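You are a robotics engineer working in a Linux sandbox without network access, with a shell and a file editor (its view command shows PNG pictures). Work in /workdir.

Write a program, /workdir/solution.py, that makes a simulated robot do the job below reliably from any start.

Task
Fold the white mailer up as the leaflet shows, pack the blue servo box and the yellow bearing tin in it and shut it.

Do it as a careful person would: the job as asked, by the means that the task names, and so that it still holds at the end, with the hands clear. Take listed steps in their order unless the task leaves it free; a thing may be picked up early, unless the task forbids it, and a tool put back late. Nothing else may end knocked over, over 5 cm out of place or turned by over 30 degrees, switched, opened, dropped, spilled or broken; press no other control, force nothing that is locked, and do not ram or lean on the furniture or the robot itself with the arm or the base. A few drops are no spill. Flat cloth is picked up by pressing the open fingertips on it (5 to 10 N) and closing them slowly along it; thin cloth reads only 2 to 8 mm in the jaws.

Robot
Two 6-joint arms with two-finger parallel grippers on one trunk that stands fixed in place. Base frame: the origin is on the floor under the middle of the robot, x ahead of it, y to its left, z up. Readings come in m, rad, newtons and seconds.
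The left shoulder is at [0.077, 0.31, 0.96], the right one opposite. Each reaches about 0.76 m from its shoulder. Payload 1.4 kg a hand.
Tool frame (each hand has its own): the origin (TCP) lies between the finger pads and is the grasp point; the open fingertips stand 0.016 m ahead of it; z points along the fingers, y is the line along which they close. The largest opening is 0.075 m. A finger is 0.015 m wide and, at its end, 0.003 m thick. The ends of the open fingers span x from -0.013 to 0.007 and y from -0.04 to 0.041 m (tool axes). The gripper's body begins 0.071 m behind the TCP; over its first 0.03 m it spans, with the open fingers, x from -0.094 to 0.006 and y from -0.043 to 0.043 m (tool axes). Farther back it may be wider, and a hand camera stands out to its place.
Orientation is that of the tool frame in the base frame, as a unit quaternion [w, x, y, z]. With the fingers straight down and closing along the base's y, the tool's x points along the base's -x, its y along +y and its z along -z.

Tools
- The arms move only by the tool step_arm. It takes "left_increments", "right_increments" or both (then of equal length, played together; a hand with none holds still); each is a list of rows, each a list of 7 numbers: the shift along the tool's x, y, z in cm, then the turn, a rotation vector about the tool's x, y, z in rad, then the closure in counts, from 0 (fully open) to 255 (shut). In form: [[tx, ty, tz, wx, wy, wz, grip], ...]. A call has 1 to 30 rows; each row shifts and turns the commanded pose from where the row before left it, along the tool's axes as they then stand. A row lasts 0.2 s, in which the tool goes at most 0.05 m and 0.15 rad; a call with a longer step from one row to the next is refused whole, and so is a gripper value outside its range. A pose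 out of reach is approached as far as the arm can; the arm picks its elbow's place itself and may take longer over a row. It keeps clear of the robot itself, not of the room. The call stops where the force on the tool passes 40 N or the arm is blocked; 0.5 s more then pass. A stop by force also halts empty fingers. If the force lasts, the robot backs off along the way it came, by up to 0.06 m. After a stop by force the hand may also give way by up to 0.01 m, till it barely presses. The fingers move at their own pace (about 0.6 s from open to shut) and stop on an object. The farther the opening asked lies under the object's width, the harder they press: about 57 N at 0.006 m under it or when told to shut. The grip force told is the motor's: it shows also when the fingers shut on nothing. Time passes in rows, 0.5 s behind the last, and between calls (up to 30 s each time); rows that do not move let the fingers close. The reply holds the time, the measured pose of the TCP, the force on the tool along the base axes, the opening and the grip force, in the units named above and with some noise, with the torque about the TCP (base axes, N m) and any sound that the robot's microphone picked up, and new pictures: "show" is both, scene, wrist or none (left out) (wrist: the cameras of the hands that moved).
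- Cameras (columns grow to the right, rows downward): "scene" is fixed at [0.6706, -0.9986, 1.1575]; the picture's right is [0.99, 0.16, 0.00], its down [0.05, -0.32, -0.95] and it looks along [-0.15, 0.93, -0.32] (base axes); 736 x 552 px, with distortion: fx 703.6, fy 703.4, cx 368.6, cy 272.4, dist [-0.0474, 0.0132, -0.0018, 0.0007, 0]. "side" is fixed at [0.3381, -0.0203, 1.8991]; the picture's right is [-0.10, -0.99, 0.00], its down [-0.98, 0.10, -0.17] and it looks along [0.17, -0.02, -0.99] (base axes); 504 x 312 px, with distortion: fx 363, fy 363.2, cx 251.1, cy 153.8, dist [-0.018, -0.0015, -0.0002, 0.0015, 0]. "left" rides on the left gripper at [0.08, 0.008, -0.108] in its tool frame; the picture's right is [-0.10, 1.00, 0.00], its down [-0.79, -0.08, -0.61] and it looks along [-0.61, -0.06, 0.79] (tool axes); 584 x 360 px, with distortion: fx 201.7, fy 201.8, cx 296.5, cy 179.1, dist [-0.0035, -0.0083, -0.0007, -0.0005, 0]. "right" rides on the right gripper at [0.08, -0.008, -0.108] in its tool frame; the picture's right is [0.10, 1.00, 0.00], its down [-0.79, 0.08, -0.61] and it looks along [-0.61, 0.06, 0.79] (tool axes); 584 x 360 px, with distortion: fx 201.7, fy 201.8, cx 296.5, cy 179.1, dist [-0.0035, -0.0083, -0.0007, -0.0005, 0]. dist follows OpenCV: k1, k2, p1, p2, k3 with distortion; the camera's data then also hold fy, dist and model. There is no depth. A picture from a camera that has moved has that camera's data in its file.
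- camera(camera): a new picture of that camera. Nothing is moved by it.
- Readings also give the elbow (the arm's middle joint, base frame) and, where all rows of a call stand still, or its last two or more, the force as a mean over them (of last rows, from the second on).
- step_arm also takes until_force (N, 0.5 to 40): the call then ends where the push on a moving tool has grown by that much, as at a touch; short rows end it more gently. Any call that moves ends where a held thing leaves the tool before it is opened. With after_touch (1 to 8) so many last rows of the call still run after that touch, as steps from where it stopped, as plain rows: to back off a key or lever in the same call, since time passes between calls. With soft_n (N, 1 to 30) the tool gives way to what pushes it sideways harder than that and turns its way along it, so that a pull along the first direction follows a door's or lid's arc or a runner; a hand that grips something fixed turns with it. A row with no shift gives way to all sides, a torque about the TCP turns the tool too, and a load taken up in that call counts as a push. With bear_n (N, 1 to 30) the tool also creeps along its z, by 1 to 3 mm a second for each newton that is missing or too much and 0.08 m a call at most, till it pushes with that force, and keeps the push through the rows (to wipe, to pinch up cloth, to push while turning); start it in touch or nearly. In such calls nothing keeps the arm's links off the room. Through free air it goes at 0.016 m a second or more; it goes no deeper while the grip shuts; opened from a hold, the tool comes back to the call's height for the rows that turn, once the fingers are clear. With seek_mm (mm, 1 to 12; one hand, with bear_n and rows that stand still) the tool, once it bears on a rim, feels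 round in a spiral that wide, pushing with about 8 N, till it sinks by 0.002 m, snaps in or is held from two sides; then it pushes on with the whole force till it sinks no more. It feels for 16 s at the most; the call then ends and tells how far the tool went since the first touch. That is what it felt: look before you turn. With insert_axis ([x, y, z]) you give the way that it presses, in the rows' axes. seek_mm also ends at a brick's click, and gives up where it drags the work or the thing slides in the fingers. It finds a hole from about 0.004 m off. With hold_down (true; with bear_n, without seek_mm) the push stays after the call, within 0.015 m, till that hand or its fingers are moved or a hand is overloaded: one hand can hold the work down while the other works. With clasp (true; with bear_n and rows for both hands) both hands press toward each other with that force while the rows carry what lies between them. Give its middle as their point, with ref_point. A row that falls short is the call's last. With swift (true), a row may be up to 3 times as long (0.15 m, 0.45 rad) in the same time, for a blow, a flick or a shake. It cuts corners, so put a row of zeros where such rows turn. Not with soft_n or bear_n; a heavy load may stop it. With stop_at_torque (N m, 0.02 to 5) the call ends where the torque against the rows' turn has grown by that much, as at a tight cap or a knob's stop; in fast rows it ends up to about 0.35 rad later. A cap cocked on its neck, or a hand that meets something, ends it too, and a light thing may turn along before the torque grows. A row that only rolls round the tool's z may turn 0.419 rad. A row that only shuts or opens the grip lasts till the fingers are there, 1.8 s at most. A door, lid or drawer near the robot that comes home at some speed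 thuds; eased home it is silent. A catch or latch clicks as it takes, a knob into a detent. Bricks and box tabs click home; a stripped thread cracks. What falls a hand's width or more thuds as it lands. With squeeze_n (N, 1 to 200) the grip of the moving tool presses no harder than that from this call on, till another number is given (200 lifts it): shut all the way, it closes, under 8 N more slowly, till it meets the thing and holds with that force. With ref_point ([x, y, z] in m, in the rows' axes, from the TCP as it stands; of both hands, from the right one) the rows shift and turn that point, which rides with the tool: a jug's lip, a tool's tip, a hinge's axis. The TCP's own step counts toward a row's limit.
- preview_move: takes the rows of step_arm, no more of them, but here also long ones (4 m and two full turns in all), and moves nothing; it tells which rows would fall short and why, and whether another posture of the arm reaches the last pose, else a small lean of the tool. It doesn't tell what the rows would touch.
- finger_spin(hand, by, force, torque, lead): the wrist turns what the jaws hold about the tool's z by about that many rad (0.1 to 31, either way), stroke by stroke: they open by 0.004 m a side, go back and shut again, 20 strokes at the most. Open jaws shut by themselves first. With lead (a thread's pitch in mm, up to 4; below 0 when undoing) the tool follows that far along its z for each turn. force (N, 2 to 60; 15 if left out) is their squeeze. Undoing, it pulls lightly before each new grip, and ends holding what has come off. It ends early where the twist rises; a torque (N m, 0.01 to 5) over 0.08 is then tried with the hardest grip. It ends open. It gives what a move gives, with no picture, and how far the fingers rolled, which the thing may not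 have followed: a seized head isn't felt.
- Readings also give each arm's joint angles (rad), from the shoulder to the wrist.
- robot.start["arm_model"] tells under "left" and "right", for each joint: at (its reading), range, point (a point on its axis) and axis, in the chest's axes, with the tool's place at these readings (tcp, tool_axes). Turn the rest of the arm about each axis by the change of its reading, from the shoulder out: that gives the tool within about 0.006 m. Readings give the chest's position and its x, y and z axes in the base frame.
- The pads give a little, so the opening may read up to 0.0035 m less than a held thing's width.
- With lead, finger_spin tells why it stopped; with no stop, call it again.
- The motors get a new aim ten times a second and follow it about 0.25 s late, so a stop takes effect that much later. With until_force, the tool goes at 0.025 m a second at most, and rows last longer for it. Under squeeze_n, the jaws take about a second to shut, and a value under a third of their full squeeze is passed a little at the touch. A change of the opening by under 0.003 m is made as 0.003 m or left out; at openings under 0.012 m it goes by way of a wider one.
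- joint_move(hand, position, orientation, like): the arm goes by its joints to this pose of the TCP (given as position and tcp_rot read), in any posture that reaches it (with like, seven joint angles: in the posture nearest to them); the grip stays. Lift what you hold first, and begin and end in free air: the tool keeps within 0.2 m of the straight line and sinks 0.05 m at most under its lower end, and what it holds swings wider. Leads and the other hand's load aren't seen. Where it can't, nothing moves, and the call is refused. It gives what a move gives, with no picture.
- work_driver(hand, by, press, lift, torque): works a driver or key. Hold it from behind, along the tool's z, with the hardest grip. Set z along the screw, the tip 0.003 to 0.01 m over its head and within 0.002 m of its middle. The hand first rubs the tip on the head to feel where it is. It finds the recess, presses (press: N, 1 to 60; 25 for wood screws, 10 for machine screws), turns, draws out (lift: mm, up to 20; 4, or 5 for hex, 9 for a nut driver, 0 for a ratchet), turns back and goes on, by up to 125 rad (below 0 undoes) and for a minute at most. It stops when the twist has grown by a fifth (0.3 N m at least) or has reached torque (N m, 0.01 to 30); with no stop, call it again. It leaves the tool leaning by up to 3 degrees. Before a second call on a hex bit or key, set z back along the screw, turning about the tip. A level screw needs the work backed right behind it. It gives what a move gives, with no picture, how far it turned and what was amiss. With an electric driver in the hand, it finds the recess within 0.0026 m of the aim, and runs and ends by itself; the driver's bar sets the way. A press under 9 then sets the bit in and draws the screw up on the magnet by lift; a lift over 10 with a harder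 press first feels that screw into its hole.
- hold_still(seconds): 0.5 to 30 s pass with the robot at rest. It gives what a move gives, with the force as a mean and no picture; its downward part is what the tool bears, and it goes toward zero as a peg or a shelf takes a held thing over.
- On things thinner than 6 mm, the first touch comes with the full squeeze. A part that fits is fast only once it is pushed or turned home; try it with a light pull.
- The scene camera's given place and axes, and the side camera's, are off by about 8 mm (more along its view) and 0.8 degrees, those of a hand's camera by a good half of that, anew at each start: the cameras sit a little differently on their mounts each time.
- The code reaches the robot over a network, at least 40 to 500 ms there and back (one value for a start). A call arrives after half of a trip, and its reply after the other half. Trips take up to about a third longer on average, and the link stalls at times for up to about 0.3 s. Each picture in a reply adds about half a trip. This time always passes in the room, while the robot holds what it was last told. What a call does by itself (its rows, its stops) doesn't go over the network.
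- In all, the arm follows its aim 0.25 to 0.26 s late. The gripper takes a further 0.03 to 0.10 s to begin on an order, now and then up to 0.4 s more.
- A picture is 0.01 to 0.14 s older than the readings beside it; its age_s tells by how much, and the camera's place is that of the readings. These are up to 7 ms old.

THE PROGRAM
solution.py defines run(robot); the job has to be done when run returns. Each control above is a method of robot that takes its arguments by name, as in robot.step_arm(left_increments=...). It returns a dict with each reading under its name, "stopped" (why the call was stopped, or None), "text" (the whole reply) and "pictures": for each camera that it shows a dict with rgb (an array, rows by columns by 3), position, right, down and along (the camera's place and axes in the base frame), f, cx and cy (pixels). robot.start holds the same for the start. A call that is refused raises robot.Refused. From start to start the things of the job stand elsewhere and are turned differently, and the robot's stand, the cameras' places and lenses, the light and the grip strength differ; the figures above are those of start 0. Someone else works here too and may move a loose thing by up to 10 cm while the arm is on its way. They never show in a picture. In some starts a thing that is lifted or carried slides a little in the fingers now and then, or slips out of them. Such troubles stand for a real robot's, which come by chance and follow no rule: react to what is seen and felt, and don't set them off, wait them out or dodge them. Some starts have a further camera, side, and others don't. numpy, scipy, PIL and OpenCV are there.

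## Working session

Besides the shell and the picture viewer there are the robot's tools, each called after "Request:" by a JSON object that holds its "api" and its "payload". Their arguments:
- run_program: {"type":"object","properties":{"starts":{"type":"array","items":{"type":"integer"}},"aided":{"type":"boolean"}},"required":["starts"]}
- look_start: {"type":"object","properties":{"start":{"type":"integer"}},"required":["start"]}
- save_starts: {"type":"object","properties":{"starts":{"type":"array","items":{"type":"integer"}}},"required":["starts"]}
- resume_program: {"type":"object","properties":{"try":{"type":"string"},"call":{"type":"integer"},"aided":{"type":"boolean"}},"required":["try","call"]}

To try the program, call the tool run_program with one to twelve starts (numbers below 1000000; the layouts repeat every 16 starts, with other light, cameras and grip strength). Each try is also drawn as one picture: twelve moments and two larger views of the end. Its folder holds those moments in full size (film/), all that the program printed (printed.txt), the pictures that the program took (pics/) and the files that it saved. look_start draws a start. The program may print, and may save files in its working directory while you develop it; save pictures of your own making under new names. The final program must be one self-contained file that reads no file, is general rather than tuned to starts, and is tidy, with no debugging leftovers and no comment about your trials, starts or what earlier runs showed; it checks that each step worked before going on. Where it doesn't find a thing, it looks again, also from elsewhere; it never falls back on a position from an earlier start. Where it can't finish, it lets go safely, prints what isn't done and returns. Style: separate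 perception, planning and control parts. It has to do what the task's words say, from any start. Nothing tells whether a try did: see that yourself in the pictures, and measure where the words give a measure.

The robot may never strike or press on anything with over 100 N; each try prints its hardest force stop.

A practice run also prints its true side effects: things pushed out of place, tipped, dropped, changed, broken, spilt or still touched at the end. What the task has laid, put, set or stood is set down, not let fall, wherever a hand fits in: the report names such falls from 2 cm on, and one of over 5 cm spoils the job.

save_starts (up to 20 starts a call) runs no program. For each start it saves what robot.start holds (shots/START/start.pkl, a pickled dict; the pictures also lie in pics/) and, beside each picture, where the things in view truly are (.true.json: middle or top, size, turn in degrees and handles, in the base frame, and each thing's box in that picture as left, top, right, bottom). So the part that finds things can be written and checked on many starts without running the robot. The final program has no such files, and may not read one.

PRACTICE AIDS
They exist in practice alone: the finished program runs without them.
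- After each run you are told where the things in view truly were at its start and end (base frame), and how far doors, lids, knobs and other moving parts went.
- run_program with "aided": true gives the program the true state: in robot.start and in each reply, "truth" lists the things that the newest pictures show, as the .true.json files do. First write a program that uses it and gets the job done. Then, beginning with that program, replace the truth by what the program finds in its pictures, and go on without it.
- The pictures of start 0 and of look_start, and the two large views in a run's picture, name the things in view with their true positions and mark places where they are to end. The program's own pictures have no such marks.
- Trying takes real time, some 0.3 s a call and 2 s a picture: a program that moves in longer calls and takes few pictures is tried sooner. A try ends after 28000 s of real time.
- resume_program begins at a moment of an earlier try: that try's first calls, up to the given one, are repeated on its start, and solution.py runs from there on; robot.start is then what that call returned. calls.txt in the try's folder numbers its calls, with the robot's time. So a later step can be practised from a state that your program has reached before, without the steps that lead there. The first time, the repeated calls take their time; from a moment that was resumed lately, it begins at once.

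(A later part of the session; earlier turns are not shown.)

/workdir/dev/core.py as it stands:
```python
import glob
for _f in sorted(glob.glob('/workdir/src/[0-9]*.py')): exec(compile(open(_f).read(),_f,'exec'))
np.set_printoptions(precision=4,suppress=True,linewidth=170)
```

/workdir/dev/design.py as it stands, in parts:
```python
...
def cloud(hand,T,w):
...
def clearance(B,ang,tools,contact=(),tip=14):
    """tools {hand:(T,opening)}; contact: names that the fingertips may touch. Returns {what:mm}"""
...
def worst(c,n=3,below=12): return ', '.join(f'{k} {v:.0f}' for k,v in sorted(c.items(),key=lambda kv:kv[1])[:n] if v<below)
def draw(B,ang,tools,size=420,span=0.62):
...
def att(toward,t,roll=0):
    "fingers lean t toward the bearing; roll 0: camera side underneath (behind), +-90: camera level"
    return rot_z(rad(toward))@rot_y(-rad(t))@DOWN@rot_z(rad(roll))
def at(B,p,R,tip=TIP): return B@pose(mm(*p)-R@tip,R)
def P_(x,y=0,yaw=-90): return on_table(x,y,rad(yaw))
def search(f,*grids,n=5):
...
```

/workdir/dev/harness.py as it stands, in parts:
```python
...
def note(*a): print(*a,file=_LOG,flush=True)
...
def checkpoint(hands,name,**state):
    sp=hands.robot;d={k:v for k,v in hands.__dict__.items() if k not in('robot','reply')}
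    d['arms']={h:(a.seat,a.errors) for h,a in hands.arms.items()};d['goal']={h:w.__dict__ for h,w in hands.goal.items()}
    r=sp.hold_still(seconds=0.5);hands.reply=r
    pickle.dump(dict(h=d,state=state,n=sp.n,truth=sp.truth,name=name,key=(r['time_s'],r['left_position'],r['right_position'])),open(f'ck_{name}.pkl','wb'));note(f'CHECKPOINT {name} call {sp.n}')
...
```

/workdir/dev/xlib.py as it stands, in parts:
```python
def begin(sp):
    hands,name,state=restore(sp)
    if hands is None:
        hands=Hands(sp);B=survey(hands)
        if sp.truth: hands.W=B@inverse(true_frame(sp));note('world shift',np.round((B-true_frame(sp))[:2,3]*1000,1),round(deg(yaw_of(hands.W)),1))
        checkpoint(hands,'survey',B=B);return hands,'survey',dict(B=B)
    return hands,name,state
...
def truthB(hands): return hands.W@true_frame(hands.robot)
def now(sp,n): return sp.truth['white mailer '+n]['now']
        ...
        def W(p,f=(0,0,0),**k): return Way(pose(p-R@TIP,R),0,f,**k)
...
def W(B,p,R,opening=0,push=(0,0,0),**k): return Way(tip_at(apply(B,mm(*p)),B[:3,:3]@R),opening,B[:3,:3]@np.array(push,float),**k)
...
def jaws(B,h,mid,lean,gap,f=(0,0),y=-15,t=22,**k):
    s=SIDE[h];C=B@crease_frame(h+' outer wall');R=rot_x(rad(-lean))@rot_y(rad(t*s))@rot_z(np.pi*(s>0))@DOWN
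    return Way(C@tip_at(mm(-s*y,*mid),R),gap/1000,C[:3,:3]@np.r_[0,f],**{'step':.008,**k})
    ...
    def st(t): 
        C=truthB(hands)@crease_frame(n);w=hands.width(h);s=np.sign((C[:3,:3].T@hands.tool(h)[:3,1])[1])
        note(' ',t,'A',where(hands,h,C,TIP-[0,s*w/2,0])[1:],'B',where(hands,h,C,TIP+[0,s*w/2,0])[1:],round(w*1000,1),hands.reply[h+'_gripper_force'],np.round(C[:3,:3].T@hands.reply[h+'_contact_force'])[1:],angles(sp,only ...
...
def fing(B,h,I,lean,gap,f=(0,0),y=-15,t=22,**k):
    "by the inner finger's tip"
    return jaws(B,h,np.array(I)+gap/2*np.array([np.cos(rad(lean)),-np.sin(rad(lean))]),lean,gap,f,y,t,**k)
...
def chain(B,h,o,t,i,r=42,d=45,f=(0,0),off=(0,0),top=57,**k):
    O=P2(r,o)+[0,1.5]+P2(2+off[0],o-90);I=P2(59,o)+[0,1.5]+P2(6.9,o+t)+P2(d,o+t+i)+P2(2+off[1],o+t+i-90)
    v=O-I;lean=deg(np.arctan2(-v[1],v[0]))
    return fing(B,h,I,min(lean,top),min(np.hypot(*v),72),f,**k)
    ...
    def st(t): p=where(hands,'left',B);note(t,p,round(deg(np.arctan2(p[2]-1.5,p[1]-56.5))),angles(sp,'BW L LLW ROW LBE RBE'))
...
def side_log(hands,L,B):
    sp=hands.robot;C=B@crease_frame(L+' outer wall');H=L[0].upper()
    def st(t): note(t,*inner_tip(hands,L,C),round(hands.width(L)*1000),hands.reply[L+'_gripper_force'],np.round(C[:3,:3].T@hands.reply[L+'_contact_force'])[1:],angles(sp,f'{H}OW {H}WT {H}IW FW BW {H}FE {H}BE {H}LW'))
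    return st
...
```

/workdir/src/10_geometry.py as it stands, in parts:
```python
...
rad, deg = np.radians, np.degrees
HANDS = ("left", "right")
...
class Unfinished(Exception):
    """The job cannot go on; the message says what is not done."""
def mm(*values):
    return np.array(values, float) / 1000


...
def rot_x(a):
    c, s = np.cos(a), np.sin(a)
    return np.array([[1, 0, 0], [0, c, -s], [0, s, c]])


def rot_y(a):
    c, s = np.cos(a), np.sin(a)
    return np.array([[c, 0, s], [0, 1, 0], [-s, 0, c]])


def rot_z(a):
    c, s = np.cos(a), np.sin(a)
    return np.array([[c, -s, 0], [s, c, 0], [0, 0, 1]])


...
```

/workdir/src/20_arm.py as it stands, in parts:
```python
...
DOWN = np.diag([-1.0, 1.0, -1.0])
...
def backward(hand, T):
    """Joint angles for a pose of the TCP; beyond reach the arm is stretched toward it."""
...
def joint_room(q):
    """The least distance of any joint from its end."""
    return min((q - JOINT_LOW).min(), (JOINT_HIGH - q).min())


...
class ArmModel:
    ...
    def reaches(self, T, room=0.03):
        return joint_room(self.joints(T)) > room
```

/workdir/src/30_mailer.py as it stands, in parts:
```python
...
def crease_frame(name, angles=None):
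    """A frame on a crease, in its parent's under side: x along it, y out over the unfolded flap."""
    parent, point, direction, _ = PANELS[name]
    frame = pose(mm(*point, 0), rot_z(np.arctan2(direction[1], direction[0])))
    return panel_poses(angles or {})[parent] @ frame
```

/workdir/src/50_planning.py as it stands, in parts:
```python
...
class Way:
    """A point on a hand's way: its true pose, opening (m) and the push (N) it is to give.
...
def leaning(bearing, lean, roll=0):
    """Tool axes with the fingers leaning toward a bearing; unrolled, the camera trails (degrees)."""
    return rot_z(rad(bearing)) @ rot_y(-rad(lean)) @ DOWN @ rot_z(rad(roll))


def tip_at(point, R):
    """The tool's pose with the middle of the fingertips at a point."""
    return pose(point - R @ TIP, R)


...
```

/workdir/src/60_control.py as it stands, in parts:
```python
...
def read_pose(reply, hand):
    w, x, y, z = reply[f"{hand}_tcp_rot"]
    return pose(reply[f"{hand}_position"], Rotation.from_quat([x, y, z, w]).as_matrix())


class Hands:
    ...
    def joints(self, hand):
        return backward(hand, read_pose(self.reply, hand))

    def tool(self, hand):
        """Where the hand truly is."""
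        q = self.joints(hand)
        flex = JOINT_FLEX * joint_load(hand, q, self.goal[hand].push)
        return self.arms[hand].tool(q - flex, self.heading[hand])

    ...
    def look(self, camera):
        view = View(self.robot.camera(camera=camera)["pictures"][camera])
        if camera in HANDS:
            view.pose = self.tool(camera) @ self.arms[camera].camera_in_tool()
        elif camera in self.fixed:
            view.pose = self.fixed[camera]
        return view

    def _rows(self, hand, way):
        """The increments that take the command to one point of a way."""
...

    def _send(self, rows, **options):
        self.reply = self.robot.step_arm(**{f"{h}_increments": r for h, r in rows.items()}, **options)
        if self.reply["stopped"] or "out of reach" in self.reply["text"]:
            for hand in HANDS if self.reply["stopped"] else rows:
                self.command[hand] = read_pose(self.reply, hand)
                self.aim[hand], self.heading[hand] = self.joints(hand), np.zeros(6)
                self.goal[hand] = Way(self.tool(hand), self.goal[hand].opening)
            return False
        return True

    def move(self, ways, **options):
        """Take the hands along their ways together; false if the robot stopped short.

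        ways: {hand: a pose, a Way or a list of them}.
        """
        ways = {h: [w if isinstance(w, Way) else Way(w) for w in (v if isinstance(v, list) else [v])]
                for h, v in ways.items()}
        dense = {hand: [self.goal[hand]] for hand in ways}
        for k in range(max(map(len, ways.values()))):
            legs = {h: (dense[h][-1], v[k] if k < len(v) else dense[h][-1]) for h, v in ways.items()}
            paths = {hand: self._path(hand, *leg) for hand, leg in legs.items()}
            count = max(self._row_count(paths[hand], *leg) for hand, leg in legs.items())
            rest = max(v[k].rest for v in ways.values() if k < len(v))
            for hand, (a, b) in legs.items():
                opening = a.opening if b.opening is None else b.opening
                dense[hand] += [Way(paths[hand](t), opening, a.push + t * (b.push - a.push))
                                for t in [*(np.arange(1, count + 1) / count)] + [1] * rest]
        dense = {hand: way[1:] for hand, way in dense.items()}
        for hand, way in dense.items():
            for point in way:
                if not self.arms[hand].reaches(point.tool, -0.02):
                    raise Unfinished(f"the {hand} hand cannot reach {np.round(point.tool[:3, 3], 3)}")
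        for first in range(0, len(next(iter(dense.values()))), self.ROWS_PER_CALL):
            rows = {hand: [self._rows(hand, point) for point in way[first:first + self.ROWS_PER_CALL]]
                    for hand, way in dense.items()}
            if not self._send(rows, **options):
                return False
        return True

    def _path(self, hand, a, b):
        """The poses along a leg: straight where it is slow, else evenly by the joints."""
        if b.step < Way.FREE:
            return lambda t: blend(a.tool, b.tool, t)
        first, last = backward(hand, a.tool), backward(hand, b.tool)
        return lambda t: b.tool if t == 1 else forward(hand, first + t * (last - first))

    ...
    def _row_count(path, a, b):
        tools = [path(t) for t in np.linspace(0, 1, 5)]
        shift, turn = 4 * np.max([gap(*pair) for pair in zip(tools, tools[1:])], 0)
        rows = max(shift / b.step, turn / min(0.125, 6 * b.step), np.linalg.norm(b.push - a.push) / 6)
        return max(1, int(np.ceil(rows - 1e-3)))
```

```bash
cd /workdir; python3 - <<'EOF'
s=open('src/60_control.py').read()
old=s[s.index("    def _send(self"):s.index("    def _path(self")]
new='''    def _send(self, rows, **options):
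        self.reply = self.robot.step_arm(**{f"{h}_increments": r for h, r in rows.items()}, **options)
        if self.reply["stopped"] or "out of reach" in self.reply["text"]:
            for hand in HANDS if self.reply["stopped"] else rows:
                self.command[hand] = read_pose(self.reply, hand)
                self.aim[hand], self.heading[hand] = self.joints(hand), np.zeros(6)
                self.goal[hand] = Way(self.tool(hand), self.goal[hand].opening)
            return False
        return True

    def move(self, ways, carrying=False, **options):
        """Take the hands along their ways together; false if the robot stopped short.

        ways: {hand: a pose, a Way or a list of them}. Unless the hand is carrying something,
        it goes on when card slips from between its fingers.
        """
        ways = {h: [w if isinstance(w, Way) else Way(w) for w in (v if isinstance(v, list) else [v])]
                for h, v in ways.items()}
        dense = self._fill_in(ways)
        for hand, way in dense.items():
            for point in way:
                if not self.arms[hand].reaches(point.tool, -0.02):
                    raise Unfinished(f"the {hand} hand cannot reach {np.round(point.tool[:3, 3], 3)}")
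        while left := len(next(iter(dense.values()))):
            done, resting = min(left, self.ROWS_PER_CALL), dict(self.goal)
            rows = {hand: [self._rows(hand, point) for point in way[:done]] for hand, way in dense.items()}
            if not self._send(rows, **options):
                slip = re.search(r"row (\\d+).*left the tool", self.reply["text"])
                if carrying or not slip:
                    return False
                done = int(slip[1])
                dense = {hand: dense[hand] + dense[hand][-1:] if hand in dense else [resting[hand]] * (left + 1)
                         for hand in HANDS}
            dense = {hand: way[done:] for hand, way in dense.items()}
        return True

    def _fill_in(self, ways):
        """The ways with one point for each row."""
        dense = {hand: [self.goal[hand]] for hand in ways}
        for k in range(max(map(len, ways.values()))):
            legs = {h: (dense[h][-1], v[k] if k < len(v) else dense[h][-1]) for h, v in ways.items()}
            paths = {hand: self._path(hand, *leg) for hand, leg in legs.items()}
            count = max(self._row_count(paths[hand], *leg) for hand, leg in legs.items())
            rest = max(v[k].rest for v in ways.values() if k < len(v))
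            for hand, (a, b) in legs.items():
                opening = a.opening if b.opening is None else b.opening
                dense[hand] += [Way(paths[hand](t), opening, a.push + t * (b.push - a.push))
                                for t in [*(np.arange(1, count + 1) / count)] + [1] * rest]
        return {hand: way[1:] for hand, way in dense.items()}

'''
open('src/60_control.py','w').write(s.replace(old,new))
s=open('src/10_geometry.py').read()
open('src/10_geometry.py','w').write('import re\n\n'+s)
EOF
cat > dev/x.py <<'EOF'
def main(sp):
    hands,name,S=begin(sp);L='left';R='right';B=truthB(hands);st=side_log(hands,L,B)
    for s,r,d,f,off in(((90,62,12),42,45,(-2,0),(0,8)),((90,80,20),42,45,(-2,-.5),(0,0)),((90,90,35),38,42,(-2,-1.2),(0,0)),((90,92,55),28,45,(-1.5,-1.2),(0,0)),((90,92,66),18,48,(-.5,-.5),(0,0))):
        hands.move({L:chain(B,L,*s,r,d,f,off)});st(s)
    hands.move({L:fing(B,L,(-24,10),0,27)});st('low')
    for q in(14,22,32,45,200):
        hands.move({L:jaws(B,L,(-3.5 if q>14 else -7,10),0,0,(0,0),rest=4)},squeeze_n=q);st(q)
    hands.move({L:jaws(B,L,(-3.5,10),0,14,rest=3)});st('loose')
    hands.move({L:jaws(B,L,(-12,12),0,45,rest=3)});st('open')
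    hands.move({L:jaws(B,L,(-15,85),0,60,step=.02)});st('off');hands.look('left')
    checkpoint(hands,'lside')
EOF
dev/mk dev/x.py
```

```text
(no output)
```

Request:
{"api": "resume_program", "payload": {"try": "057_start2", "call": 139, "aided": true}}

```text
start 2: the program ran to its end; ended at 427 s after 17 calls; force stops 0; side effects: parcel right front ear is still touched; parcel right back ear is still touched; picture: runs/058_start2/film.png
truly, at the start (base frame, m): white mailer middle [0.41, 0.05, 0.741], turned -77.0 degrees; blue servo box middle [0.467, 0.336, 0.75], turned -33.0 degrees; white mailer inside top [0.414, 0.051, 0.743], turned -77.0 degrees; yellow bearing tin middle [0.488, -0.346, 0.748], turned 44.0 degrees; white mailer right front ear middle [0.354, -0.086, 0.741], turned to -0.0 degrees (shut 90.0, open 0.0); white mailer right outer wall middle [0.438, -0.075, 0.741], turned to -0.0 degrees (shut 90.0, open 0.0); white mailer right wall top middle [0.445, -0.107, 0.741], turned to 0.0 degrees (shut 90.0, open 0.0); white mailer right inner wall middle [0.453, -0.138, 0.741], turned to 0.0 degrees (shut 90.0, open 0.0); white mailer front wall middle [0.326, 0.031, 0.741], turned to 0.0 degrees (shut 90.0, open 0.0); white mailer right back ear middle [0.519, -0.048, 0.741], turned to 0.0 degrees (shut 90.0, open 0.0); white mailer back wall middle [0.494, 0.069, 0.741], turned to -0.0 degrees (shut 90.0, open 0.0); white mailer left front ear middle [0.301, 0.148, 0.741], turned to -0.0 degrees (shut 90.0, open 0.0); white mailer left outer wall middle [0.381, 0.175, 0.741], turned to -0.0 degrees (shut 90.0, open 0.0); white mailer right lid wing middle [0.601, -0.018, 0.741], turned to 0.0 degrees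 (shut 90.0, open 0.0); white mailer left inner wall middle [0.367, 0.238, 0.741], turned to 0.0 degrees (shut 90.0, open 0.0); white mailer left wall top middle [0.374, 0.207, 0.741], turned to 0.0 degrees (shut 90.0, open 0.0)
truly, at the end (base frame, m): white mailer middle [0.397, -0.002, 0.742], turned -87.0 degrees; blue servo box middle [0.467, 0.336, 0.75], turned -33.0 degrees; white mailer inside top [0.401, -0.002, 0.743], turned -87.0 degrees; yellow bearing tin middle [0.488, -0.346, 0.748], turned 44.0 degrees; white mailer left wall top middle [0.391, 0.093, 0.802], turned to 71.1 degrees (shut 90.0, open 0.0); white mailer right back ear middle [0.434, -0.101, 0.769], turned to 76.5 degrees (shut 90.0, open 0.0); white mailer right front ear middle [0.371, -0.101, 0.769], turned to 84.9 degrees (shut 90.0, open 0.0); white mailer left inner wall middle [0.392, 0.087, 0.774], turned to 103.2 degrees (shut 90.0, open 0.0); white mailer right outer wall middle [0.405, -0.13, 0.742], turned to 0.7 degrees (shut 90.0, open 0.0); white mailer left front ear middle [0.36, 0.091, 0.769], turned to 89.5 degrees (shut 90.0, open 0.0); white mailer left outer wall middle [0.391, 0.096, 0.771], turned to 89.5 degrees (shut 90.0, open 0.0); white mailer right lid wing middle [0.458, -0.108, 0.856], turned to 0.0 degrees (shut 90.0, open 0.0); white mailer left lid wing middle [0.442, 0.109, 0.856], turned to 6.6 degrees (shut 90.0, open 0.0); white mailer right wall top middle [0.407, -0.163, 0.742], turned to 0.4 degrees (shut 90.0, open 0.0); white mailer left back ear middle [0.422, 0.094, 0.769], turned to 89.5 degrees (shut 90.0, open 0.0); white mailer right inner wall middle [0.408, -0.193, 0.753], turned to 21.1 degrees (shut 90.0, open 0.0)
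truly, parts that move: white mailer right front ear turns from 90 (shut) to 0 (open) degrees: -0 at the start, -0 to 88.7 on the way, 84.9 at the end; white mailer right outer wall turns from 90 (shut) to 0 (open) degrees: -0 at the start, -0 to 1 on the way, 0.7 at the end; white mailer right wall top turns from 90 (shut) to 0 (open) degrees: 0 at the start, 0 to 0.6 on the way, 0.4 at the end; white mailer right inner wall turns from 90 (shut) to 0 (open) degrees: 0 at the start, 0 to 21.1 on the way, 21.1 at the end; white mailer front wall turns from 90 (shut) to 0 (open) degrees: 0 at the start, 0 to 90.4 on the way, 90.4 at the end; white mailer right back ear turns from 90 (shut) to 0 (open) degrees: 0 at the start, 0 to 77.1 on the way, 76.5 at the end; white mailer back wall turns from 90 (shut) to 0 (open) degrees: -0 at the start, -0 to 70.4 on the way, 70.4 at the end; white mailer left front ear turns from 90 (shut) to 0 (open) degrees: -0 at the start, -0 to 89.8 on the way, 89.5 at the end
```

```bash
cd /workdir; dev/lg
```

```text
resumed /workdir/runs/057_start2/ck_upright.pkl 0.0006
(90, 62, 12) [-40.6 85.9] [8. 44.3] 64 0.9 [5. 0.] LBE=89 LFE=89 LIW=16 LLW=-4 LOW=82 LWT=62 @397,1,-86
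(90, 80, 20) [-50.5 59.2] [4.6 46.7] 56 1.4 [5. 1.] FW=88 LBE=89 LFE=89 LIW=24 LLW=6 LOW=85 LWT=82 @397,1,-86 tilt 1
(90, 90, 35) [-39.6 43. ] [5. 44.5] 45 0.8 [5. 4.] FW=88 LBE=89 LFE=89 LIW=40 LOW=86 LWT=87 @396,1,-86
(90, 92, 55) [-29.6 32.2] [5.1 38.4] 35 1.9 [4. 5.] FW=88 LBE=90 LFE=90 LIW=47 LOW=90 LWT=99 @396,1,-86
 #144 stopped in row 2 (left hand): the held thing left the tool
(90, 92, 66) [-24.5 23.9] [3.4 26.9] 28 2.7 [1. 6.] FW=90 LBE=90 LFE=90 LIW=59 LOW=90 LWT=99 @396,1,-86
low [-28.2 17.9] [-0.7 17.5] 28 0.7 [-1. 3.] FW=90 LBE=90 LFE=89 LIW=68 LOW=89 LWT=91 @397,-3,-86
14 [-23.6 15.8] [-1.1 15.3] 22 10.4 [0. 3.] FW=90 LBE=90 LFE=90 LIW=76 LOW=89 LWT=88 @397,-3,-86
22 [-19.5 15.8] [-1.3 15.2] 18 18.8 [1. 3.] FW=90 LBE=90 LFE=90 LIW=89 LOW=89 LWT=79 @397,-3,-86
32 [-10.8 16. ] [-2. 15.8] 9 32.4 [-3. 2.] FW=90 LBE=90 LFE=90 LIW=110 LOW=90 LWT=70 @397,-3,-86
45 [-10.6 15.9] [-2.1 15.7] 8 54.6 [-0. 2.] FW=90 LBE=90 LFE=90 LIW=110 LOW=90 LWT=70 @397,-3,-86
200 [-10.6 15.9] [-2.1 15.7] 8 54.2 [-1. 1.] FW=90 LBE=90 LFE=90 LIW=110 LOW=90 LWT=70 @397,-3,-86
loose [-15. 15.9] [-0.5 15.6] 14 0.6 [-0. 1.] FW=90 LBE=90 LFE=90 LIW=104 LOW=90 LWT=71 @397,-2,-87
open [-33.6 10.8] [10.9 10.7] 44 0.1 [2. -1.] FW=90 LBE=90 LFE=90 LIW=103 LOW=90 LWT=71 @397,-2,-87
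off [-44.2 81.4] [15.3 81.4] 60 0.0 [-0. -2.] LBE=90 LFE=90 LIW=103 LLW=7 LOW=90 LWT=71 @397,-2,-87
CHECKPOINT lside call 156
calls 156 real 25
```

```bash
cd /workdir; cat dev/design.py dev/d7.py; cat runs/058_start2/calls.txt | tail -8 | cut -c1-300
```

```text
"""offline clearance checks"""
from core import *
from scipy.spatial import cKDTree
def _ring(x0,x1,y0,y1,s,d=5):
    nx,ny=max(2,int(abs(x1-x0)/d)+1),max(2,int(abs(y1-y0)/d)+1)
    X,Y=np.linspace(x0,x1,nx),np.linspace(y0,y1,ny)
    return [(x,y,s) for x in X for y in(y0,y1)]+[(x,y,s) for x in(x0,x1) for y in Y]
_S=[0,10,25,50,66,75];_X=[-6,-13,-26,-52,-94,-94];_T=[4,5,9,20,25,25]
FINGER=np.array([p for s in np.arange(0,76,3) for p in _ring(np.interp(s,_S,_X),6.5,0,np.interp(s,_S,_T),s,4)],float)
BODY=[p for s in(70,77,85,92,100) for p in _ring(-94,8,-48,48,s,7)]+[(x,y,s) for s in(70,100) for x in range(-90,8,10) for y in range(-40,41,10)]
BODY+=[(-44+30*np.cos(a),30*np.sin(a),s) for s in range(100,215,9) for a in np.arange(0,6.28,.3)]
BODY+=[p for s in(112,120,128,137,145) for p in _ring(72,105,-20,20,s,7)]+[p for s in(122,138) for p in _ring(-15,72,-10,10,s,7)]
BODY=np.array(BODY,float)
def _tool(P): return np.c_[P[:,0],P[:,1],16-P[:,2]]/1000
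def cloud(hand,T,w):
    "world points, distance from the tip"
    F=np.vstack([FINGER*[1,s,1]+[0,s*w*500,0] for s in(1,-1)]);P=np.vstack([F,BODY]);out=[apply(T,_tool(P))];s=[P[:,2]]
    q=backward(hand,T);_,pts,ax=arm_chain(hand,q)
    out5=ax[4]*-SIDE[hand]
    for a,b,r in((pts[4]+0.03*out5,pts[4]+0.10*out5,.034),(pts[4]+0.06*out5,pts[3],.034),(pts[3],pts[2],.036)):
        u=unit(b-a);v=unit(np.cross(u,[.3,.2,1]));c=np.array([a+t*(b-a)+r*(np.cos(k)*v+np.sin(k)*np.cross(u,v)) for t in np.linspace(0,1,int(np.linalg.norm(b-a)/.015)+2) for k in np.arange(0,6.28,.5)])
        out.append(c);s.append(np.full(len(c),300))
    return np.vstack(out),np.concatenate(s),joint_room(q)
def panel_dist(P,name,T):
    L=apply(inverse(T),P)*1000;O=np.array(PANELS[name][3],float);A=O;Bv=np.roll(O,-1,0)-O
    d=L[:,None,:2]-A;t=np.clip((d*Bv).sum(2)/((Bv**2).sum(1)+1e-9),0,1);e=np.linalg.norm(d-t[...,None]*Bv,axis=2).min(1)
    cross=((A[:,1]>L[:,None,1])!=(A[:,1]+Bv[:,1]>L[:,None,1]))&(L[:,None,0]<A[:,0]+Bv[:,0]*(L[:,None,1]-A[:,1])/(Bv[:,1]+1e-12))
    e[cross.sum(1)%2==1]=0
    return np.hypot(e,np.abs(L[:,2]-1.5))-1.5
def clearance(B,ang,tools,contact=(),tip=14):
    """tools {hand:(T,opening)}; contact: names that the fingertips may touch. Returns {what:mm}"""
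    poses=panel_poses({k:rad(v) for k,v in ang.items()});out={};C={}
    for h,(T,w) in tools.items():
        P,s,room=cloud(h,T,w);C[h]=P;out[h[0]+':reach']=deg(room)*3
        out[h[0]+':table']=(P[s>tip,2].min()-TABLE_Z)*1000
        out[h[0]+':shelf']=np.maximum(P[:,0]-0.16,np.maximum(P[:,2]-0.9,0.8-P[:,2])).min()*1000
        for n in PANELS:
            Tn=B@poses[n];O=np.array(PANELS[n][3]);c=apply(Tn,np.r_[O.mean(0),0]/1000)
            m=np.linalg.norm(P-c,axis=1)<np.linalg.norm(O-O.mean(0),axis=1).max()/1000+0.03
            if n in contact: m&=s>tip
            if m.any(): out[h[0]+':'+n]=panel_dist(P[m],n,Tn).min()+(4 if n in contact else 0)
    if len(C)==2: out['hands']=cKDTree(C['left']).query(C['right'],distance_upper_bound=0.06)[0].min()*1000-12
    return out
def worst(c,n=3,below=12): return ', '.join(f'{k} {v:.0f}' for k,v in sorted(c.items(),key=lambda kv:kv[1])[:n] if v<below)
def draw(B,ang,tools,size=420,span=0.62):
    poses=panel_poses({k:rad(v) for k,v in ang.items()});ims=[]
    for (u,v),c in(((0,1),(0,.04)),((0,2),(0,.2)),((1,2),(.04,.2))):
        im=np.full((size,size,3),255,np.uint8);px=lambda P:np.c_[size/2+(P[:,u]-c[0])*size/span,size/2-(P[:,v]-c[1])*size/span].astype(np.int32)
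        for h,(T,w) in tools.items():
            p=px(apply(inverse(B),cloud(h,T,w)[0]));p=p[((p>=0)&(p<size)).all(1)];im[p[:,1],p[:,0]]=(255,0,0) if h=='left' else (0,130,0)
        for n in PANELS: O=np.array(PANELS[n][3])/1000;cv2.polylines(im,[px(apply(poses[n],np.c_[O,np.full(len(O),.0015)]))],True,(0,0,0),1)
        ims.append(im)
    return np.hstack(ims)

def tilted(toward,t): return np.array([np.cos(rad(toward))*np.sin(rad(t)),np.sin(rad(toward))*np.sin(rad(t)),-np.cos(rad(t))])
def att(toward,t,roll=0):
    "fingers lean t toward the bearing; roll 0: camera side underneath (behind), +-90: camera level"
    return rot_z(rad(toward))@rot_y(-rad(t))@DOWN@rot_z(rad(roll))
def at(B,p,R,tip=TIP): return B@pose(mm(*p)-R@tip,R)
def P_(x,y=0,yaw=-90): return on_table(x,y,rad(yaw))
def search(f,*grids,n=5):
    import itertools
    out=[]
    for g in itertools.product(*grids):
        c={}
        for d in f(*g):
            for k,v in d.items(): c[k]=min(c.get(k,99),v)
            if min(c.values())<-15: break
        out.append((min(c.values()),g,worst(c,4,25)))
    for o in sorted(out,key=lambda o:-o[0])[:n]: print(round(o[0]),o[1],o[2])
def polar(along,r,th,off=0): return np.array([along,r*np.cos(rad(th))+off*np.sin(rad(th)),1.5+r*np.sin(rad(th))-off*np.cos(rad(th))])
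def cp(name,ang,along,r,th,off): return apply(crease_frame(name,{k:rad(v) for k,v in ang.items()}),polar(along,r,th,off)/1000)*1000
from design import *
B=P_(.397,.005,-87)
for lean in(20,30,40,48):
  for w,wall,z in((72,72,62),(40,92,52)):
    A={'back wall':wall,'front wall':wall,'left lid wing':26,'left inner wall':21,'right inner wall':21,'left back ear':80,'right back ear':80,'left front ear':80,'right front ear':80}
    for roll in(180,0):
        T=at(B,(96,0,z),att(180,lean,roll))
        print(lean,w,roll,worst(clearance(B,A,{'right':(T,w/1000)},('right back ear','right front ear')),5,25))
149 418.0 s step_arm
150 419.5 s step_arm
151 421.1 s step_arm
152 422.5 s step_arm
153 424.1 s step_arm
154 425.4 s step_arm
155 425.5 s camera
156 426.6 s hold_still
```

```bash
cd /workdir/dev; cat > d8.py <<'EOF'
from design import *
import itertools
B=P_(.397,.005,-87)
A={'back wall':90,'front wall':90,'left lid wing':7,'left outer wall':90,'left wall top':72,'left inner wall':108,'right inner wall':21,'left back ear':90,'right back ear':80,'left front ear':90,'right front ear':80}
CT=('left inner wall','left wall top','left outer wall','left back ear','left front ear','floor')
def solo(h,cands,tip=14):
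    out=[]
    for g,T,w in cands:
        if joint_room(backward(h,T))<.1: continue
        c=clearance(B,A,{h:(T,w)},CT,tip);m=min(c.values())
        if m>3: out.append((g,cloud(h,T,w)[0][::3],m,worst(c,2,25)))
    return out
def pair(a,b,n=8):
    res=[]
    for ga,Pa,ma,wa in a:
        t=cKDTree(Pa)
        for gb,Pb,mb,wb in b:
            d=t.query(Pb,distance_upper_bound=.05)[0].min()*1000;res.append((min(d-6,ma*1.5,mb*1.5),round(min(d,99)),ga,gb,wa,wb))
    for r in sorted(res,key=lambda r:-r[0])[:n]: print(round(r[0]),*r[1:])
ridgeL=solo('left',[((y,b,l,r),at(B,(-95,y,67),att(b,l,r)),0) for y in(-30,0,30) for b in(0,25,50) for l in(25,40,52) for r in(-90,-45,0,45)])
pushR=solo('right',[((y,z,b,l,r),at(B,(-85,y,z),att(b,l,r)),0) for y in(-20,20) for z in(20,35) for b in(180,155) for l in(30,45,55) for r in(0,30,60,90)])
print(len(ridgeL),len(pushR));pair(ridgeL,pushR)
EOF
time python3 d8.py
```

```text
51 1
5 15 (-30, 0, 40, 45) (-20, 35, 155, 55, 30) l:front wall 18, l:left outer wall 20 r:front wall 3, r:lid 5
5 14 (-30, 0, 52, 0) (-20, 35, 155, 55, 30) l:left outer wall 19, l:left wall top 19 r:front wall 3, r:lid 5
5 17 (-30, 0, 52, 45) (-20, 35, 155, 55, 30) l:front wall 18, l:left outer wall 19 r:front wall 3, r:lid 5
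5 17 (-30, 25, 40, -90) (-20, 35, 155, 55, 30) l:left lid wing 5, l:front wall 18 r:front wall 3, r:lid 5
5 17 (-30, 25, 52, -90) (-20, 35, 155, 55, 30) l:left outer wall 16, l:left wall top 16 r:front wall 3, r:lid 5
5 16 (-30, 25, 52, -45) (-20, 35, 155, 55, 30) l:left lid wing 17, l:left outer wall 17 r:front wall 3, r:lid 5
5 17 (-30, 25, 52, 0) (-20, 35, 155, 55, 30) l:left outer wall 16, l:left wall top 16 r:front wall 3, r:lid 5
5 17 (-30, 25, 52, 45) (-20, 35, 155, 55, 30) l:left outer wall 17, l:left wall top 17 r:front wall 3, r:lid 5
real	0m4.107s
user	0m4.202s
sys	0m0.048s
```

```bash
cd /workdir/dev; sed -i '/^ridgeL/,$d' d8.py; cat >> d8.py <<'EOF'
def J(y,z,t,s,lean=0,flip=0): 
    C=B@crease_frame(('left' if s<0 else 'right')+' outer wall');R=rot_x(rad(-lean))@rot_y(rad(t*s))@rot_z(np.pi*((s>0)^flip))@DOWN
    return C@tip_at(mm(-s*y,-3.5,z),R)
ridgeL=solo('left',[((y,b,l,r),at(B,(-95,y,67),att(b,l,r)),0) for y in(-30,0,30) for b in(0,25,50) for l in(25,40,52) for r in(-90,-45,0,45)])
pushR=solo('right',[((y,z,b,l,r),at(B,(-85,y,z),att(b,l,r)),0) for y in(-25,0,25) for z in(18,32) for b in(180,160,135,110) for l in(15,25,35,45) for r in(0,45,90,135,180,-135)])
print(len(ridgeL),len(pushR));pair(ridgeL,pushR)
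strL=solo('left',[((y,z,t),J(y,z,t,-1),.009) for y in(-20,-5,10) for z in(18,) for t in(22,32,42,50)],70)
ridgeR=solo('right',[((y,b,l,r),at(B,(-95,y,67),att(b,l,r)),0) for y in(25,35,45) for b in(180,165,150) for l in(35,45,55,62) for r in(0,45,90,135,180)])
print(len(strL),len(ridgeR));pair(strL,ridgeR)
EOF
time python3 d8.py
```

```text
51 3
5 13 (0, 25, 52, -90) (-25, 32, 135, 35, 45) l:left lid wing 7, l:left outer wall 16 r:front wall 3, r:left inner wall 9
5 12 (0, 50, 52, -90) (-25, 32, 135, 35, 45) l:left wall top 13, l:left outer wall 13 r:front wall 3, r:left inner wall 9
5 15 (30, 50, 52, -90) (-25, 32, 135, 35, 45) l:left lid wing 11, l:left wall top 13 r:front wall 3, r:left inner wall 9
4 10 (-30, 25, 52, -45) (-25, 32, 135, 35, 45) l:left lid wing 17, l:left outer wall 17 r:front wall 3, r:left inner wall 9
3 9 (-30, 25, 52, -90) (-25, 32, 135, 35, 45) l:left outer wall 16, l:left wall top 16 r:front wall 3, r:left inner wall 9
3 9 (0, 50, 40, -90) (-25, 32, 135, 35, 45) l:left wall top 16, l:left outer wall 16 r:front wall 3, r:left inner wall 9
2 8 (-30, 25, 40, -90) (-25, 32, 135, 35, 45) l:left lid wing 5, l:front wall 18 r:front wall 3, r:left inner wall 9
1 7 (0, 0, 52, 45) (-25, 32, 135, 35, 45) l:left lid wing 9, l:left outer wall 19 r:front wall 3, r:left inner wall 9
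3 0
real	0m10.993s
user	0m11.041s
sys	0m0.088s
```

```bash
cd /workdir/dev; sed -i '/^ridgeL/,$d' d8.py; cat >> d8.py <<'EOF'
for y,z,b,l,r in((-10,25,180,20,180),(-10,25,180,30,180),(-10,25,180,35,0),(-10,25,160,45,0),(-10,25,160,30,90),(-10,25,150,25,135),(0,25,140,25,110),(-10,25,200,25,90)):
    T=at(B,(-85,y,z),att(b,l,r));print((y,z,b,l,r),np.round(deg(backward('right',T))),worst(clearance(B,A,{'right':(T,0)},CT),4,15))
for y,b,l,r in((35,165,45,0),(35,165,55,90),(35,165,55,180),(35,150,45,45),(35,165,62,0),(35,165,35,0)):
    T=at(B,(-95,y,67),att(b,l,r));print((y,b,l,r),np.round(deg(backward('right',T))),worst(clearance(B,A,{'right':(T,0)},CT),4,15))
T=at(B,(-85,-10,25),att(160,45,0));T2=at(B,(-95,-10,67),att(10,45,0))
cv2.imwrite('/tmp/a.png',draw(B,A,{'right':(T,0),'left':(T2,0)}))
EOF
time python3 d8.py
```

```text
(-10, 25, 180, 20, 180) [ 41.  47.  92.  28.  74. 130.] r:reach -36, r:tuck flap -1, r:front wall 0, r:lid 3
(-10, 25, 180, 30, 180) [ 38.  46. 100.  15.  66. 129.] r:reach -34, r:lid -1, r:tuck flap -1, r:front wall 0
(-10, 25, 180, 35, 0) [ 45.  47.  89.  19.  65. -43.] r:tuck flap 1, r:left inner wall 3, r:left wall top 3, r:left front ear 6
(-10, 25, 160, 45, 0) [ 45.  41. 109. -11.  71. -20.] r:front wall -1, r:left wall top 5, r:left inner wall 5, r:right front ear 6
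(-10, 25, 160, 30, 90) [41. 46. 94. 13. 74. 61.] r:lid -1, r:tuck flap -0, r:back wall 3, r:left inner wall 9
(-10, 25, 150, 25, 135) [ 43.  42. 104.  10.  82. 117.] r:tuck flap -1, r:front wall -1, r:reach 4, r:left inner wall 8
(0, 25, 140, 25, 110) [ 43.  43. 100.  12.  86. 101.] r:lid -1, r:tuck flap -1, r:front wall 5, r:left inner wall 6
(-10, 25, 200, 25, 90) [40. 67. 51. 54. 66. 19.] r:lid -1, r:left lid wing -1, r:tuck flap -1, r:back wall 1
(35, 165, 45, 0) [ 41.  43.  92.   7.  65. -28.] r:lid -1, r:tuck flap -1, r:left lid wing -1
(35, 165, 55, 90) [ 33.  48.  99. -12.  55.  60.] r:lid -1, r:tuck flap -1, r:right lid wing 2, r:back wall 6
(35, 165, 55, 180) [ 35.  47. 114. -27.  56. 152.] r:reach -101, r:lid -1, r:back wall -1, r:tuck flap 0
(35, 150, 45, 45) [40. 42. 97. -1. 74. 28.] r:lid -1, r:tuck flap -1, r:left lid wing 2
(35, 165, 62, 0) [ 38.  42. 109. -26.  55. -21.] r:lid -1, r:tuck flap -1, r:left lid wing 13, r:left inner wall 15
(35, 165, 35, 0) [ 43.  48.  78.  25.  71. -29.] r:lid -1, r:tuck flap -1, r:left lid wing -1
real	0m0.672s
user	0m0.827s
sys	0m0.040s
```

View /tmp/a.png

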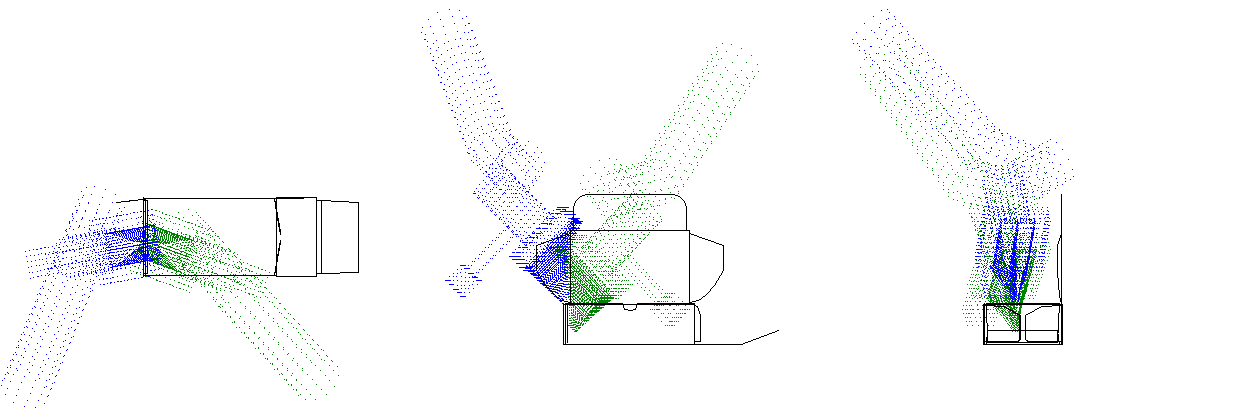

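```bash
cd /workdir; cat > dev/x.py <<'EOF'
def main(sp):
    hands,name,S=begin(sp);L='left';R='right';B=truthB(hands);st0=side_log(hands,L,B)
    def st(t): st0(t);note('     ',*[now(sp,'left '+k) for k in('outer wall','wall top','inner wall')])
    hands.move({L:[fing(B,L,(-30,60),0,60,step=.02),fing(B,L,(-25,22),0,55,step=.012)]});st('in')
    for f in((1,0),(2,0),(3,0),(4.5,0),(6,0),(6,-3),(4,-3),(2,-2)):
        hands.move({L:fing(B,L,(-9,22),0,55,f,rest=2)});st(f)
    hands.move({L:[fing(B,L,(-25,22),0,55),fing(B,L,(-25,90),0,55,step=.02)]});st('off')
    Rr=leaning(0,15,-20)
    def P(y,z,f=(0,0),**k): return W(B,(-98.3-y,-15,z),Rr,0,(-f[0],0,f[1]),**k)
    hands.move({L:[P(0,110),P(-3,85,step=.02),P(-5,66,(0,-1),step=.008,rest=1)]});st('on')
    for y,z,f in((-6,64,(-1,-10)),(-6,63,(-2,-20)),(-6,62,(-2,-30))):
        hands.move({L:P(y,z,f,rest=2)});st(f)
    hands.move({L:[P(-5,64),P(-5,90)]});st('off')
EOF
dev/mk dev/x.py
```

```text
(no output)
```

Request:
{"api": "resume_program", "payload": {"try": "058_start2", "call": 156, "aided": true}}

```text
start 2: the program ran to its end; ended at 450 s after 15 calls; force stops 0; side effects: parcel flap is still touched; picture: runs/059_start2/film.png
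truly, at the start (base frame, m): white mailer middle [0.41, 0.05, 0.741], turned -77.0 degrees; blue servo box middle [0.467, 0.336, 0.75], turned -33.0 degrees; white mailer inside top [0.414, 0.051, 0.743], turned -77.0 degrees; yellow bearing tin middle [0.488, -0.346, 0.748], turned 44.0 degrees; white mailer right front ear middle [0.354, -0.086, 0.741], turned to -0.0 degrees (shut 90.0, open 0.0); white mailer right outer wall middle [0.438, -0.075, 0.741], turned to -0.0 degrees (shut 90.0, open 0.0); white mailer right wall top middle [0.445, -0.107, 0.741], turned to 0.0 degrees (shut 90.0, open 0.0); white mailer right inner wall middle [0.453, -0.138, 0.741], turned to 0.0 degrees (shut 90.0, open 0.0); white mailer front wall middle [0.326, 0.031, 0.741], turned to 0.0 degrees (shut 90.0, open 0.0); white mailer right back ear middle [0.519, -0.048, 0.741], turned to 0.0 degrees (shut 90.0, open 0.0); white mailer back wall middle [0.494, 0.069, 0.741], turned to -0.0 degrees (shut 90.0, open 0.0); white mailer left front ear middle [0.301, 0.148, 0.741], turned to -0.0 degrees (shut 90.0, open 0.0); white mailer left outer wall middle [0.381, 0.175, 0.741], turned to -0.0 degrees (shut 90.0, open 0.0); white mailer right lid wing middle [0.601, -0.018, 0.741], turned to 0.0 degrees (shut 90.0, open 0.0); white mailer left inner wall middle [0.367, 0.238, 0.741], turned to 0.0 degrees (shut 90.0, open 0.0); white mailer left wall top middle [0.374, 0.207, 0.741], turned to 0.0 degrees (shut 90.0, open 0.0)
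truly, at the end (base frame, m): white mailer middle [0.384, 0.044, 0.741], turned -101.0 degrees; blue servo box middle [0.467, 0.336, 0.75], turned -33.0 degrees; white mailer inside top [0.387, 0.043, 0.743], turned -101.0 degrees; yellow bearing tin middle [0.488, -0.346, 0.748], turned 44.0 degrees; white mailer right back ear middle [0.402, -0.068, 0.773], turned to 62.5 degrees (shut 90.0, open 0.0); white mailer right wall top middle [0.354, -0.114, 0.742], turned to -1.4 degrees (shut 90.0, open 0.0); white mailer right inner wall middle [0.348, -0.145, 0.751], turned to 18.0 degrees (shut 90.0, open 0.0); white mailer right outer wall middle [0.36, -0.082, 0.742], turned to 0.6 degrees (shut 90.0, open 0.0); white mailer left inner wall middle [0.403, 0.147, 0.802], turned to 56.4 degrees (shut 90.0, open 0.0); white mailer left front ear middle [0.366, 0.148, 0.773], turned to 80.9 degrees (shut 90.0, open 0.0); white mailer right front ear middle [0.329, -0.047, 0.773], turned to 79.7 degrees (shut 90.0, open 0.0); white mailer right lid wing middle [0.438, -0.077, 0.855], turned to 0.0 degrees (shut 90.0, open 0.0); white mailer front wall middle [0.324, 0.055, 0.77], turned to 81.7 degrees (shut 90.0, open 0.0); white mailer left back ear middle [0.439, 0.135, 0.773], turned to 79.0 degrees (shut 90.0, open 0.0); white mailer left wall top middle [0.409, 0.176, 0.791], turned to 56.3 degrees (shut 90.0, open 0.0); white mailer lid middle [0.458, 0.03, 0.854], turned to 0.2 degrees (shut 90.0, open 0.0)
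truly, parts that move: white mailer right front ear turns from 90 (shut) to 0 (open) degrees: -0 at the start, -0 to 88.7 on the way, 79.7 at the end; white mailer right outer wall turns from 90 (shut) to 0 (open) degrees: -0 at the start, -0 to 2.2 on the way, 0.6 at the end; white mailer right wall top turns from 90 (shut) to 0 (open) degrees: 0 at the start, -1.4 to 0.5 on the way, -1.4 at the end; white mailer right inner wall turns from 90 (shut) to 0 (open) degrees: 0 at the start, 0 to 21.1 on the way, 18 at the end; white mailer front wall turns from 90 (shut) to 0 (open) degrees: 0 at the start, 0 to 90.4 on the way, 81.7 at the end; white mailer right back ear turns from 90 (shut) to 0 (open) degrees: 0 at the start, 0 to 77.1 on the way, 62.5 at the end; white mailer back wall turns from 90 (shut) to 0 (open) degrees: -0 at the start, -0 to 91.1 on the way, 81.3 at the end; white mailer left front ear turns from 90 (shut) to 0 (open) degrees: -0 at the start, -0 to 89.8 on the way, 80.9 at the end
```

```bash
cd /workdir; dev/lg
```

```text
resumed /workdir/runs/058_start2/ck_lside.pkl 0.0005
in [-23.1 19.7] [31.4 19.4] 54 0.0 [-1. 2.] FW=90 LBE=90 LFE=90 LIW=103 LOW=90 LWT=71 @397,-2,-87
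 89.5 71.2 103.0
(1, 0) [-11.7 20.3] [43.1 19.5] 55 1.4 [-5. -2.] LBE=90 LFE=90 LIW=103 LLW=7 LOW=90 LWT=71 @397,-2,-87 tilt 1
 89.5 71.1 103.0
(2, 0) [-11.2 21.9] [43.8 20.9] 55 0.8 [-5. -2.] LBE=90 LFE=90 LIW=103 LLW=7 LOW=90 LWT=71 @398,-1,-87 tilt 1
 89.5 71.1 103.0
(3, 0) [-9.7 21.6] [45.3 20.5] 55 1.6 [-4. -1.] LBE=90 LFE=90 LIW=103 LLW=7 LOW=90 LWT=71 @398,1,-87 tilt 1
 89.5 71.1 103.0
(4.5, 0) [0.4 19.7] [55.4 20.7] 55 1.4 [-3. -1.] LBE=90 LFE=89 LIW=103 LLW=7 LOW=90 LWT=71 @395,12,-88 tilt 1
 89.5 71.1 103.0
(6, 0) [7.6 19. ] [62.5 21.5] 55 1.1 [-3. -0.] LBE=90 LFE=89 LIW=103 LLW=7 LOW=90 LWT=71 @393,19,-89
 89.5 71.1 103.0
(6, -3) [26.7 14.7] [80.8 21. ] 54 0.2 [-1. 3.] FW=84 LBE=90 LFE=89 LIW=103 LOW=90 LWT=71 @385,40,-88
 89.5 71.2 103.0
(4, -3) [24.1 13. ] [78.3 18.7] 54 0.1 [2. 1.] FW=83 LBE=90 LFE=89 LIW=103 LOW=90 LWT=71 @385,42,-89
 89.5 71.2 102.9
(2, -2) [12.4 15.1] [66.8 18.6] 54 0.0 [1. 0.] FW=83 LBE=90 LFE=89 LIW=103 LOW=90 LWT=71 @386,42,-89
 89.5 71.3 102.8
off [-23. 89.3] [31.5 89.6] 54 0.1 [1. -2.] LBE=90 LFE=89 LIW=103 LLW=7 LOW=90 LWT=71 @390,28,-89
 89.5 71.3 102.6
on [-3.2 64.4] [-3.2 64.4] 0 42.2 [0. 1.] FW=83 LBE=90 LFE=89 LIW=102 LLW=7 LOW=89 LWT=71 @396,31,-92
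 89.4 71.4 102.5
 #168 the left forearm leant on something, up to 5 N
(-1, -10) [-7.3 56.2] [-7.3 56.2] 0 40.9 [2. 3.] FW=83 LBE=90 LFE=89 LIW=102 LLW=7 LOW=89 LWT=72 @396,30,-92 tilt 1
 89.4 71.5 102.4
 #169 the left forearm leant on something, up to 13 N
(-2, -20) [-13.5 54.3] [-13.5 54.3] 0 42.1 [3. 7.] BW=91 FW=83 LBE=90 LFE=89 LIW=102 LOW=89 LWT=72 @396,29,-92 tilt 2
 89.4 71.6 102.2
 #170 the left forearm leant on something, up to 20 N
(-2, -30) [-7.4 27.5] [-7.4 27.5] 0 41.6 [2. 6.] BW=81 FW=83 LBE=89 LFE=89 LIW=84 LOW=88 LWT=74 @397,30,-92 tilt 12
 88.4 73.5 83.9
 #171 the left forearm leant on something, up to 8 N
off [-4.7 89.5] [-4.7 89.5] 0 41.8 [1. -1.] FW=82 LBE=79 LFE=81 LIW=56 LWT=56 @384,44,-101
 88.4 56.3 56.4
calls 171 real 18
```

```bash
cd /workdir/dev; sed -i '/^for y,z,b,l,r/,$d' d8.py; cat >> d8.py <<'EOF'
for fl in(0,1):
  for y,t in((-20,10),(-20,22),(0,22),(0,35),(15,45),(20,0),(20,-15)):
    T=J(y,18,t,-1,0,fl);print(fl,y,t,np.round(deg(backward('right',T))),worst(clearance(B,A,{'right':(T,0.009)},CT,70),4,15))
strR=solo('right',[((y,z,t,f),J(y,z,t,-1,0,f),.009) for y in(-25,-10,5,20,30) for z in(18,) for t in(0,10,22,32,42,50) for f in(0,1)],70)
ridgeL=solo('left',[((y,b,l,r),at(B,(-95,y,67),att(b,l,r)),0) for y in(-40,-25,25,40) for b in(-25,0,25,50,70) for l in(40,52,62) for r in(-90,-45,0,45,90)])
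print(len(strR),len(ridgeL));pair(strR,ridgeL)
EOF
time python3 d8.py
```

```text
0 -20 10 [51. 65. 51. 57. 97. 48.] r:left lid wing -1, r:lid -1
0 -20 22 [ 54.  55.  71.  40. 107.  49.] r:left lid wing 8, r:front wall 9, r:lid 13
0 0 22 [ 53.  58.  65.  42. 107.  47.] r:lid -1, r:left lid wing -1
0 0 35 [ 56.  52.  81.  24. 117.  48.] r:left lid wing 11, r:front wall 12, r:left wall top 13, r:left inner wall 13
0 15 45 [ 58.  51.  88.  11. 125.  45.] r:left wall top 5, r:left inner wall 5, r:left outer wall 6, r:left front ear 10
0 20 0 [46. 84. 14. 82. 90. 43.] r:reach -26, r:back wall -1, r:left lid wing -1, r:tuck flap -1
0 20 -15 [43. 87. 14. 91. 81. 39.] r:reach -26, r:left lid wing -1, r:lid -1, r:back wall -1
1 -20 10 [  59.   53.   79.   43.   98. -124.] r:reach -19, r:front wall -1, r:lid -1, r:left lid wing -0
1 -20 22 [  63.   50.   89.   29.  109. -122.] r:reach -13, r:front wall -1
1 0 22 [  60.   52.   86.   30.  108. -125.] r:reach -20, r:front wall -1, r:left lid wing -1, r:lid -0
1 0 35 [  64.   52.   95.   15.  120. -124.] r:reach -18, r:front wall -1, r:left outer wall 7, r:left inner wall 7
1 15 45 [  64.   55.   98.    2.  128. -128.] r:reach -29, r:front wall -1, r:table 2, r:left outer wall 4
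1 20 0 [  52.   65.   53.   63.   90. -131.] r:reach -38, r:lid -1, r:left lid wing -0, r:tuck flap 13
1 20 -15 [  48.   84.   14.   93.   79. -136.] r:reach -53, r:left lid wing -1, r:tuck flap -1, r:lid -0
6 144
-3 3 (20, 18, 50, 0) (-40, 25, 62, 45) r:left inner wall 3, r:left wall top 3 l:front wall 10, l:left outer wall 15
-4 2 (30, 18, 50, 0) (-40, 50, 52, 90) r:left inner wall 3, r:left wall top 3 l:front wall 5, l:left outer wall 13
-4 2 (20, 18, 50, 0) (-40, 70, 62, -45) r:left inner wall 3, r:left wall top 3 l:front wall 5, l:left outer wall 9
-4 2 (30, 18, 50, 0) (-40, 50, 52, -45) r:left inner wall 3, r:left wall top 3 l:front wall 8, l:left outer wall 14
-4 2 (30, 18, 50, 0) (-25, 70, 52, 90) r:left inner wall 3, r:left wall top 3 l:front wall 11, l:left inner wall 11
-4 2 (30, 18, 50, 0) (-40, 50, 62, -45) r:left inner wall 3, r:left wall top 3 l:front wall 7, l:left outer wall 12
-4 2 (30, 18, 50, 0) (-40, 70, 62, 45) r:left inner wall 3, r:left wall top 3 l:front wall 6, l:shelf 7
-4 2 (20, 18, 50, 0) (-40, 70, 40, 90) r:left inner wall 3, r:left wall top 3 l:front wall 8, l:left inner wall 14
real	0m7.251s
user	0m7.320s
sys	0m0.056s
```

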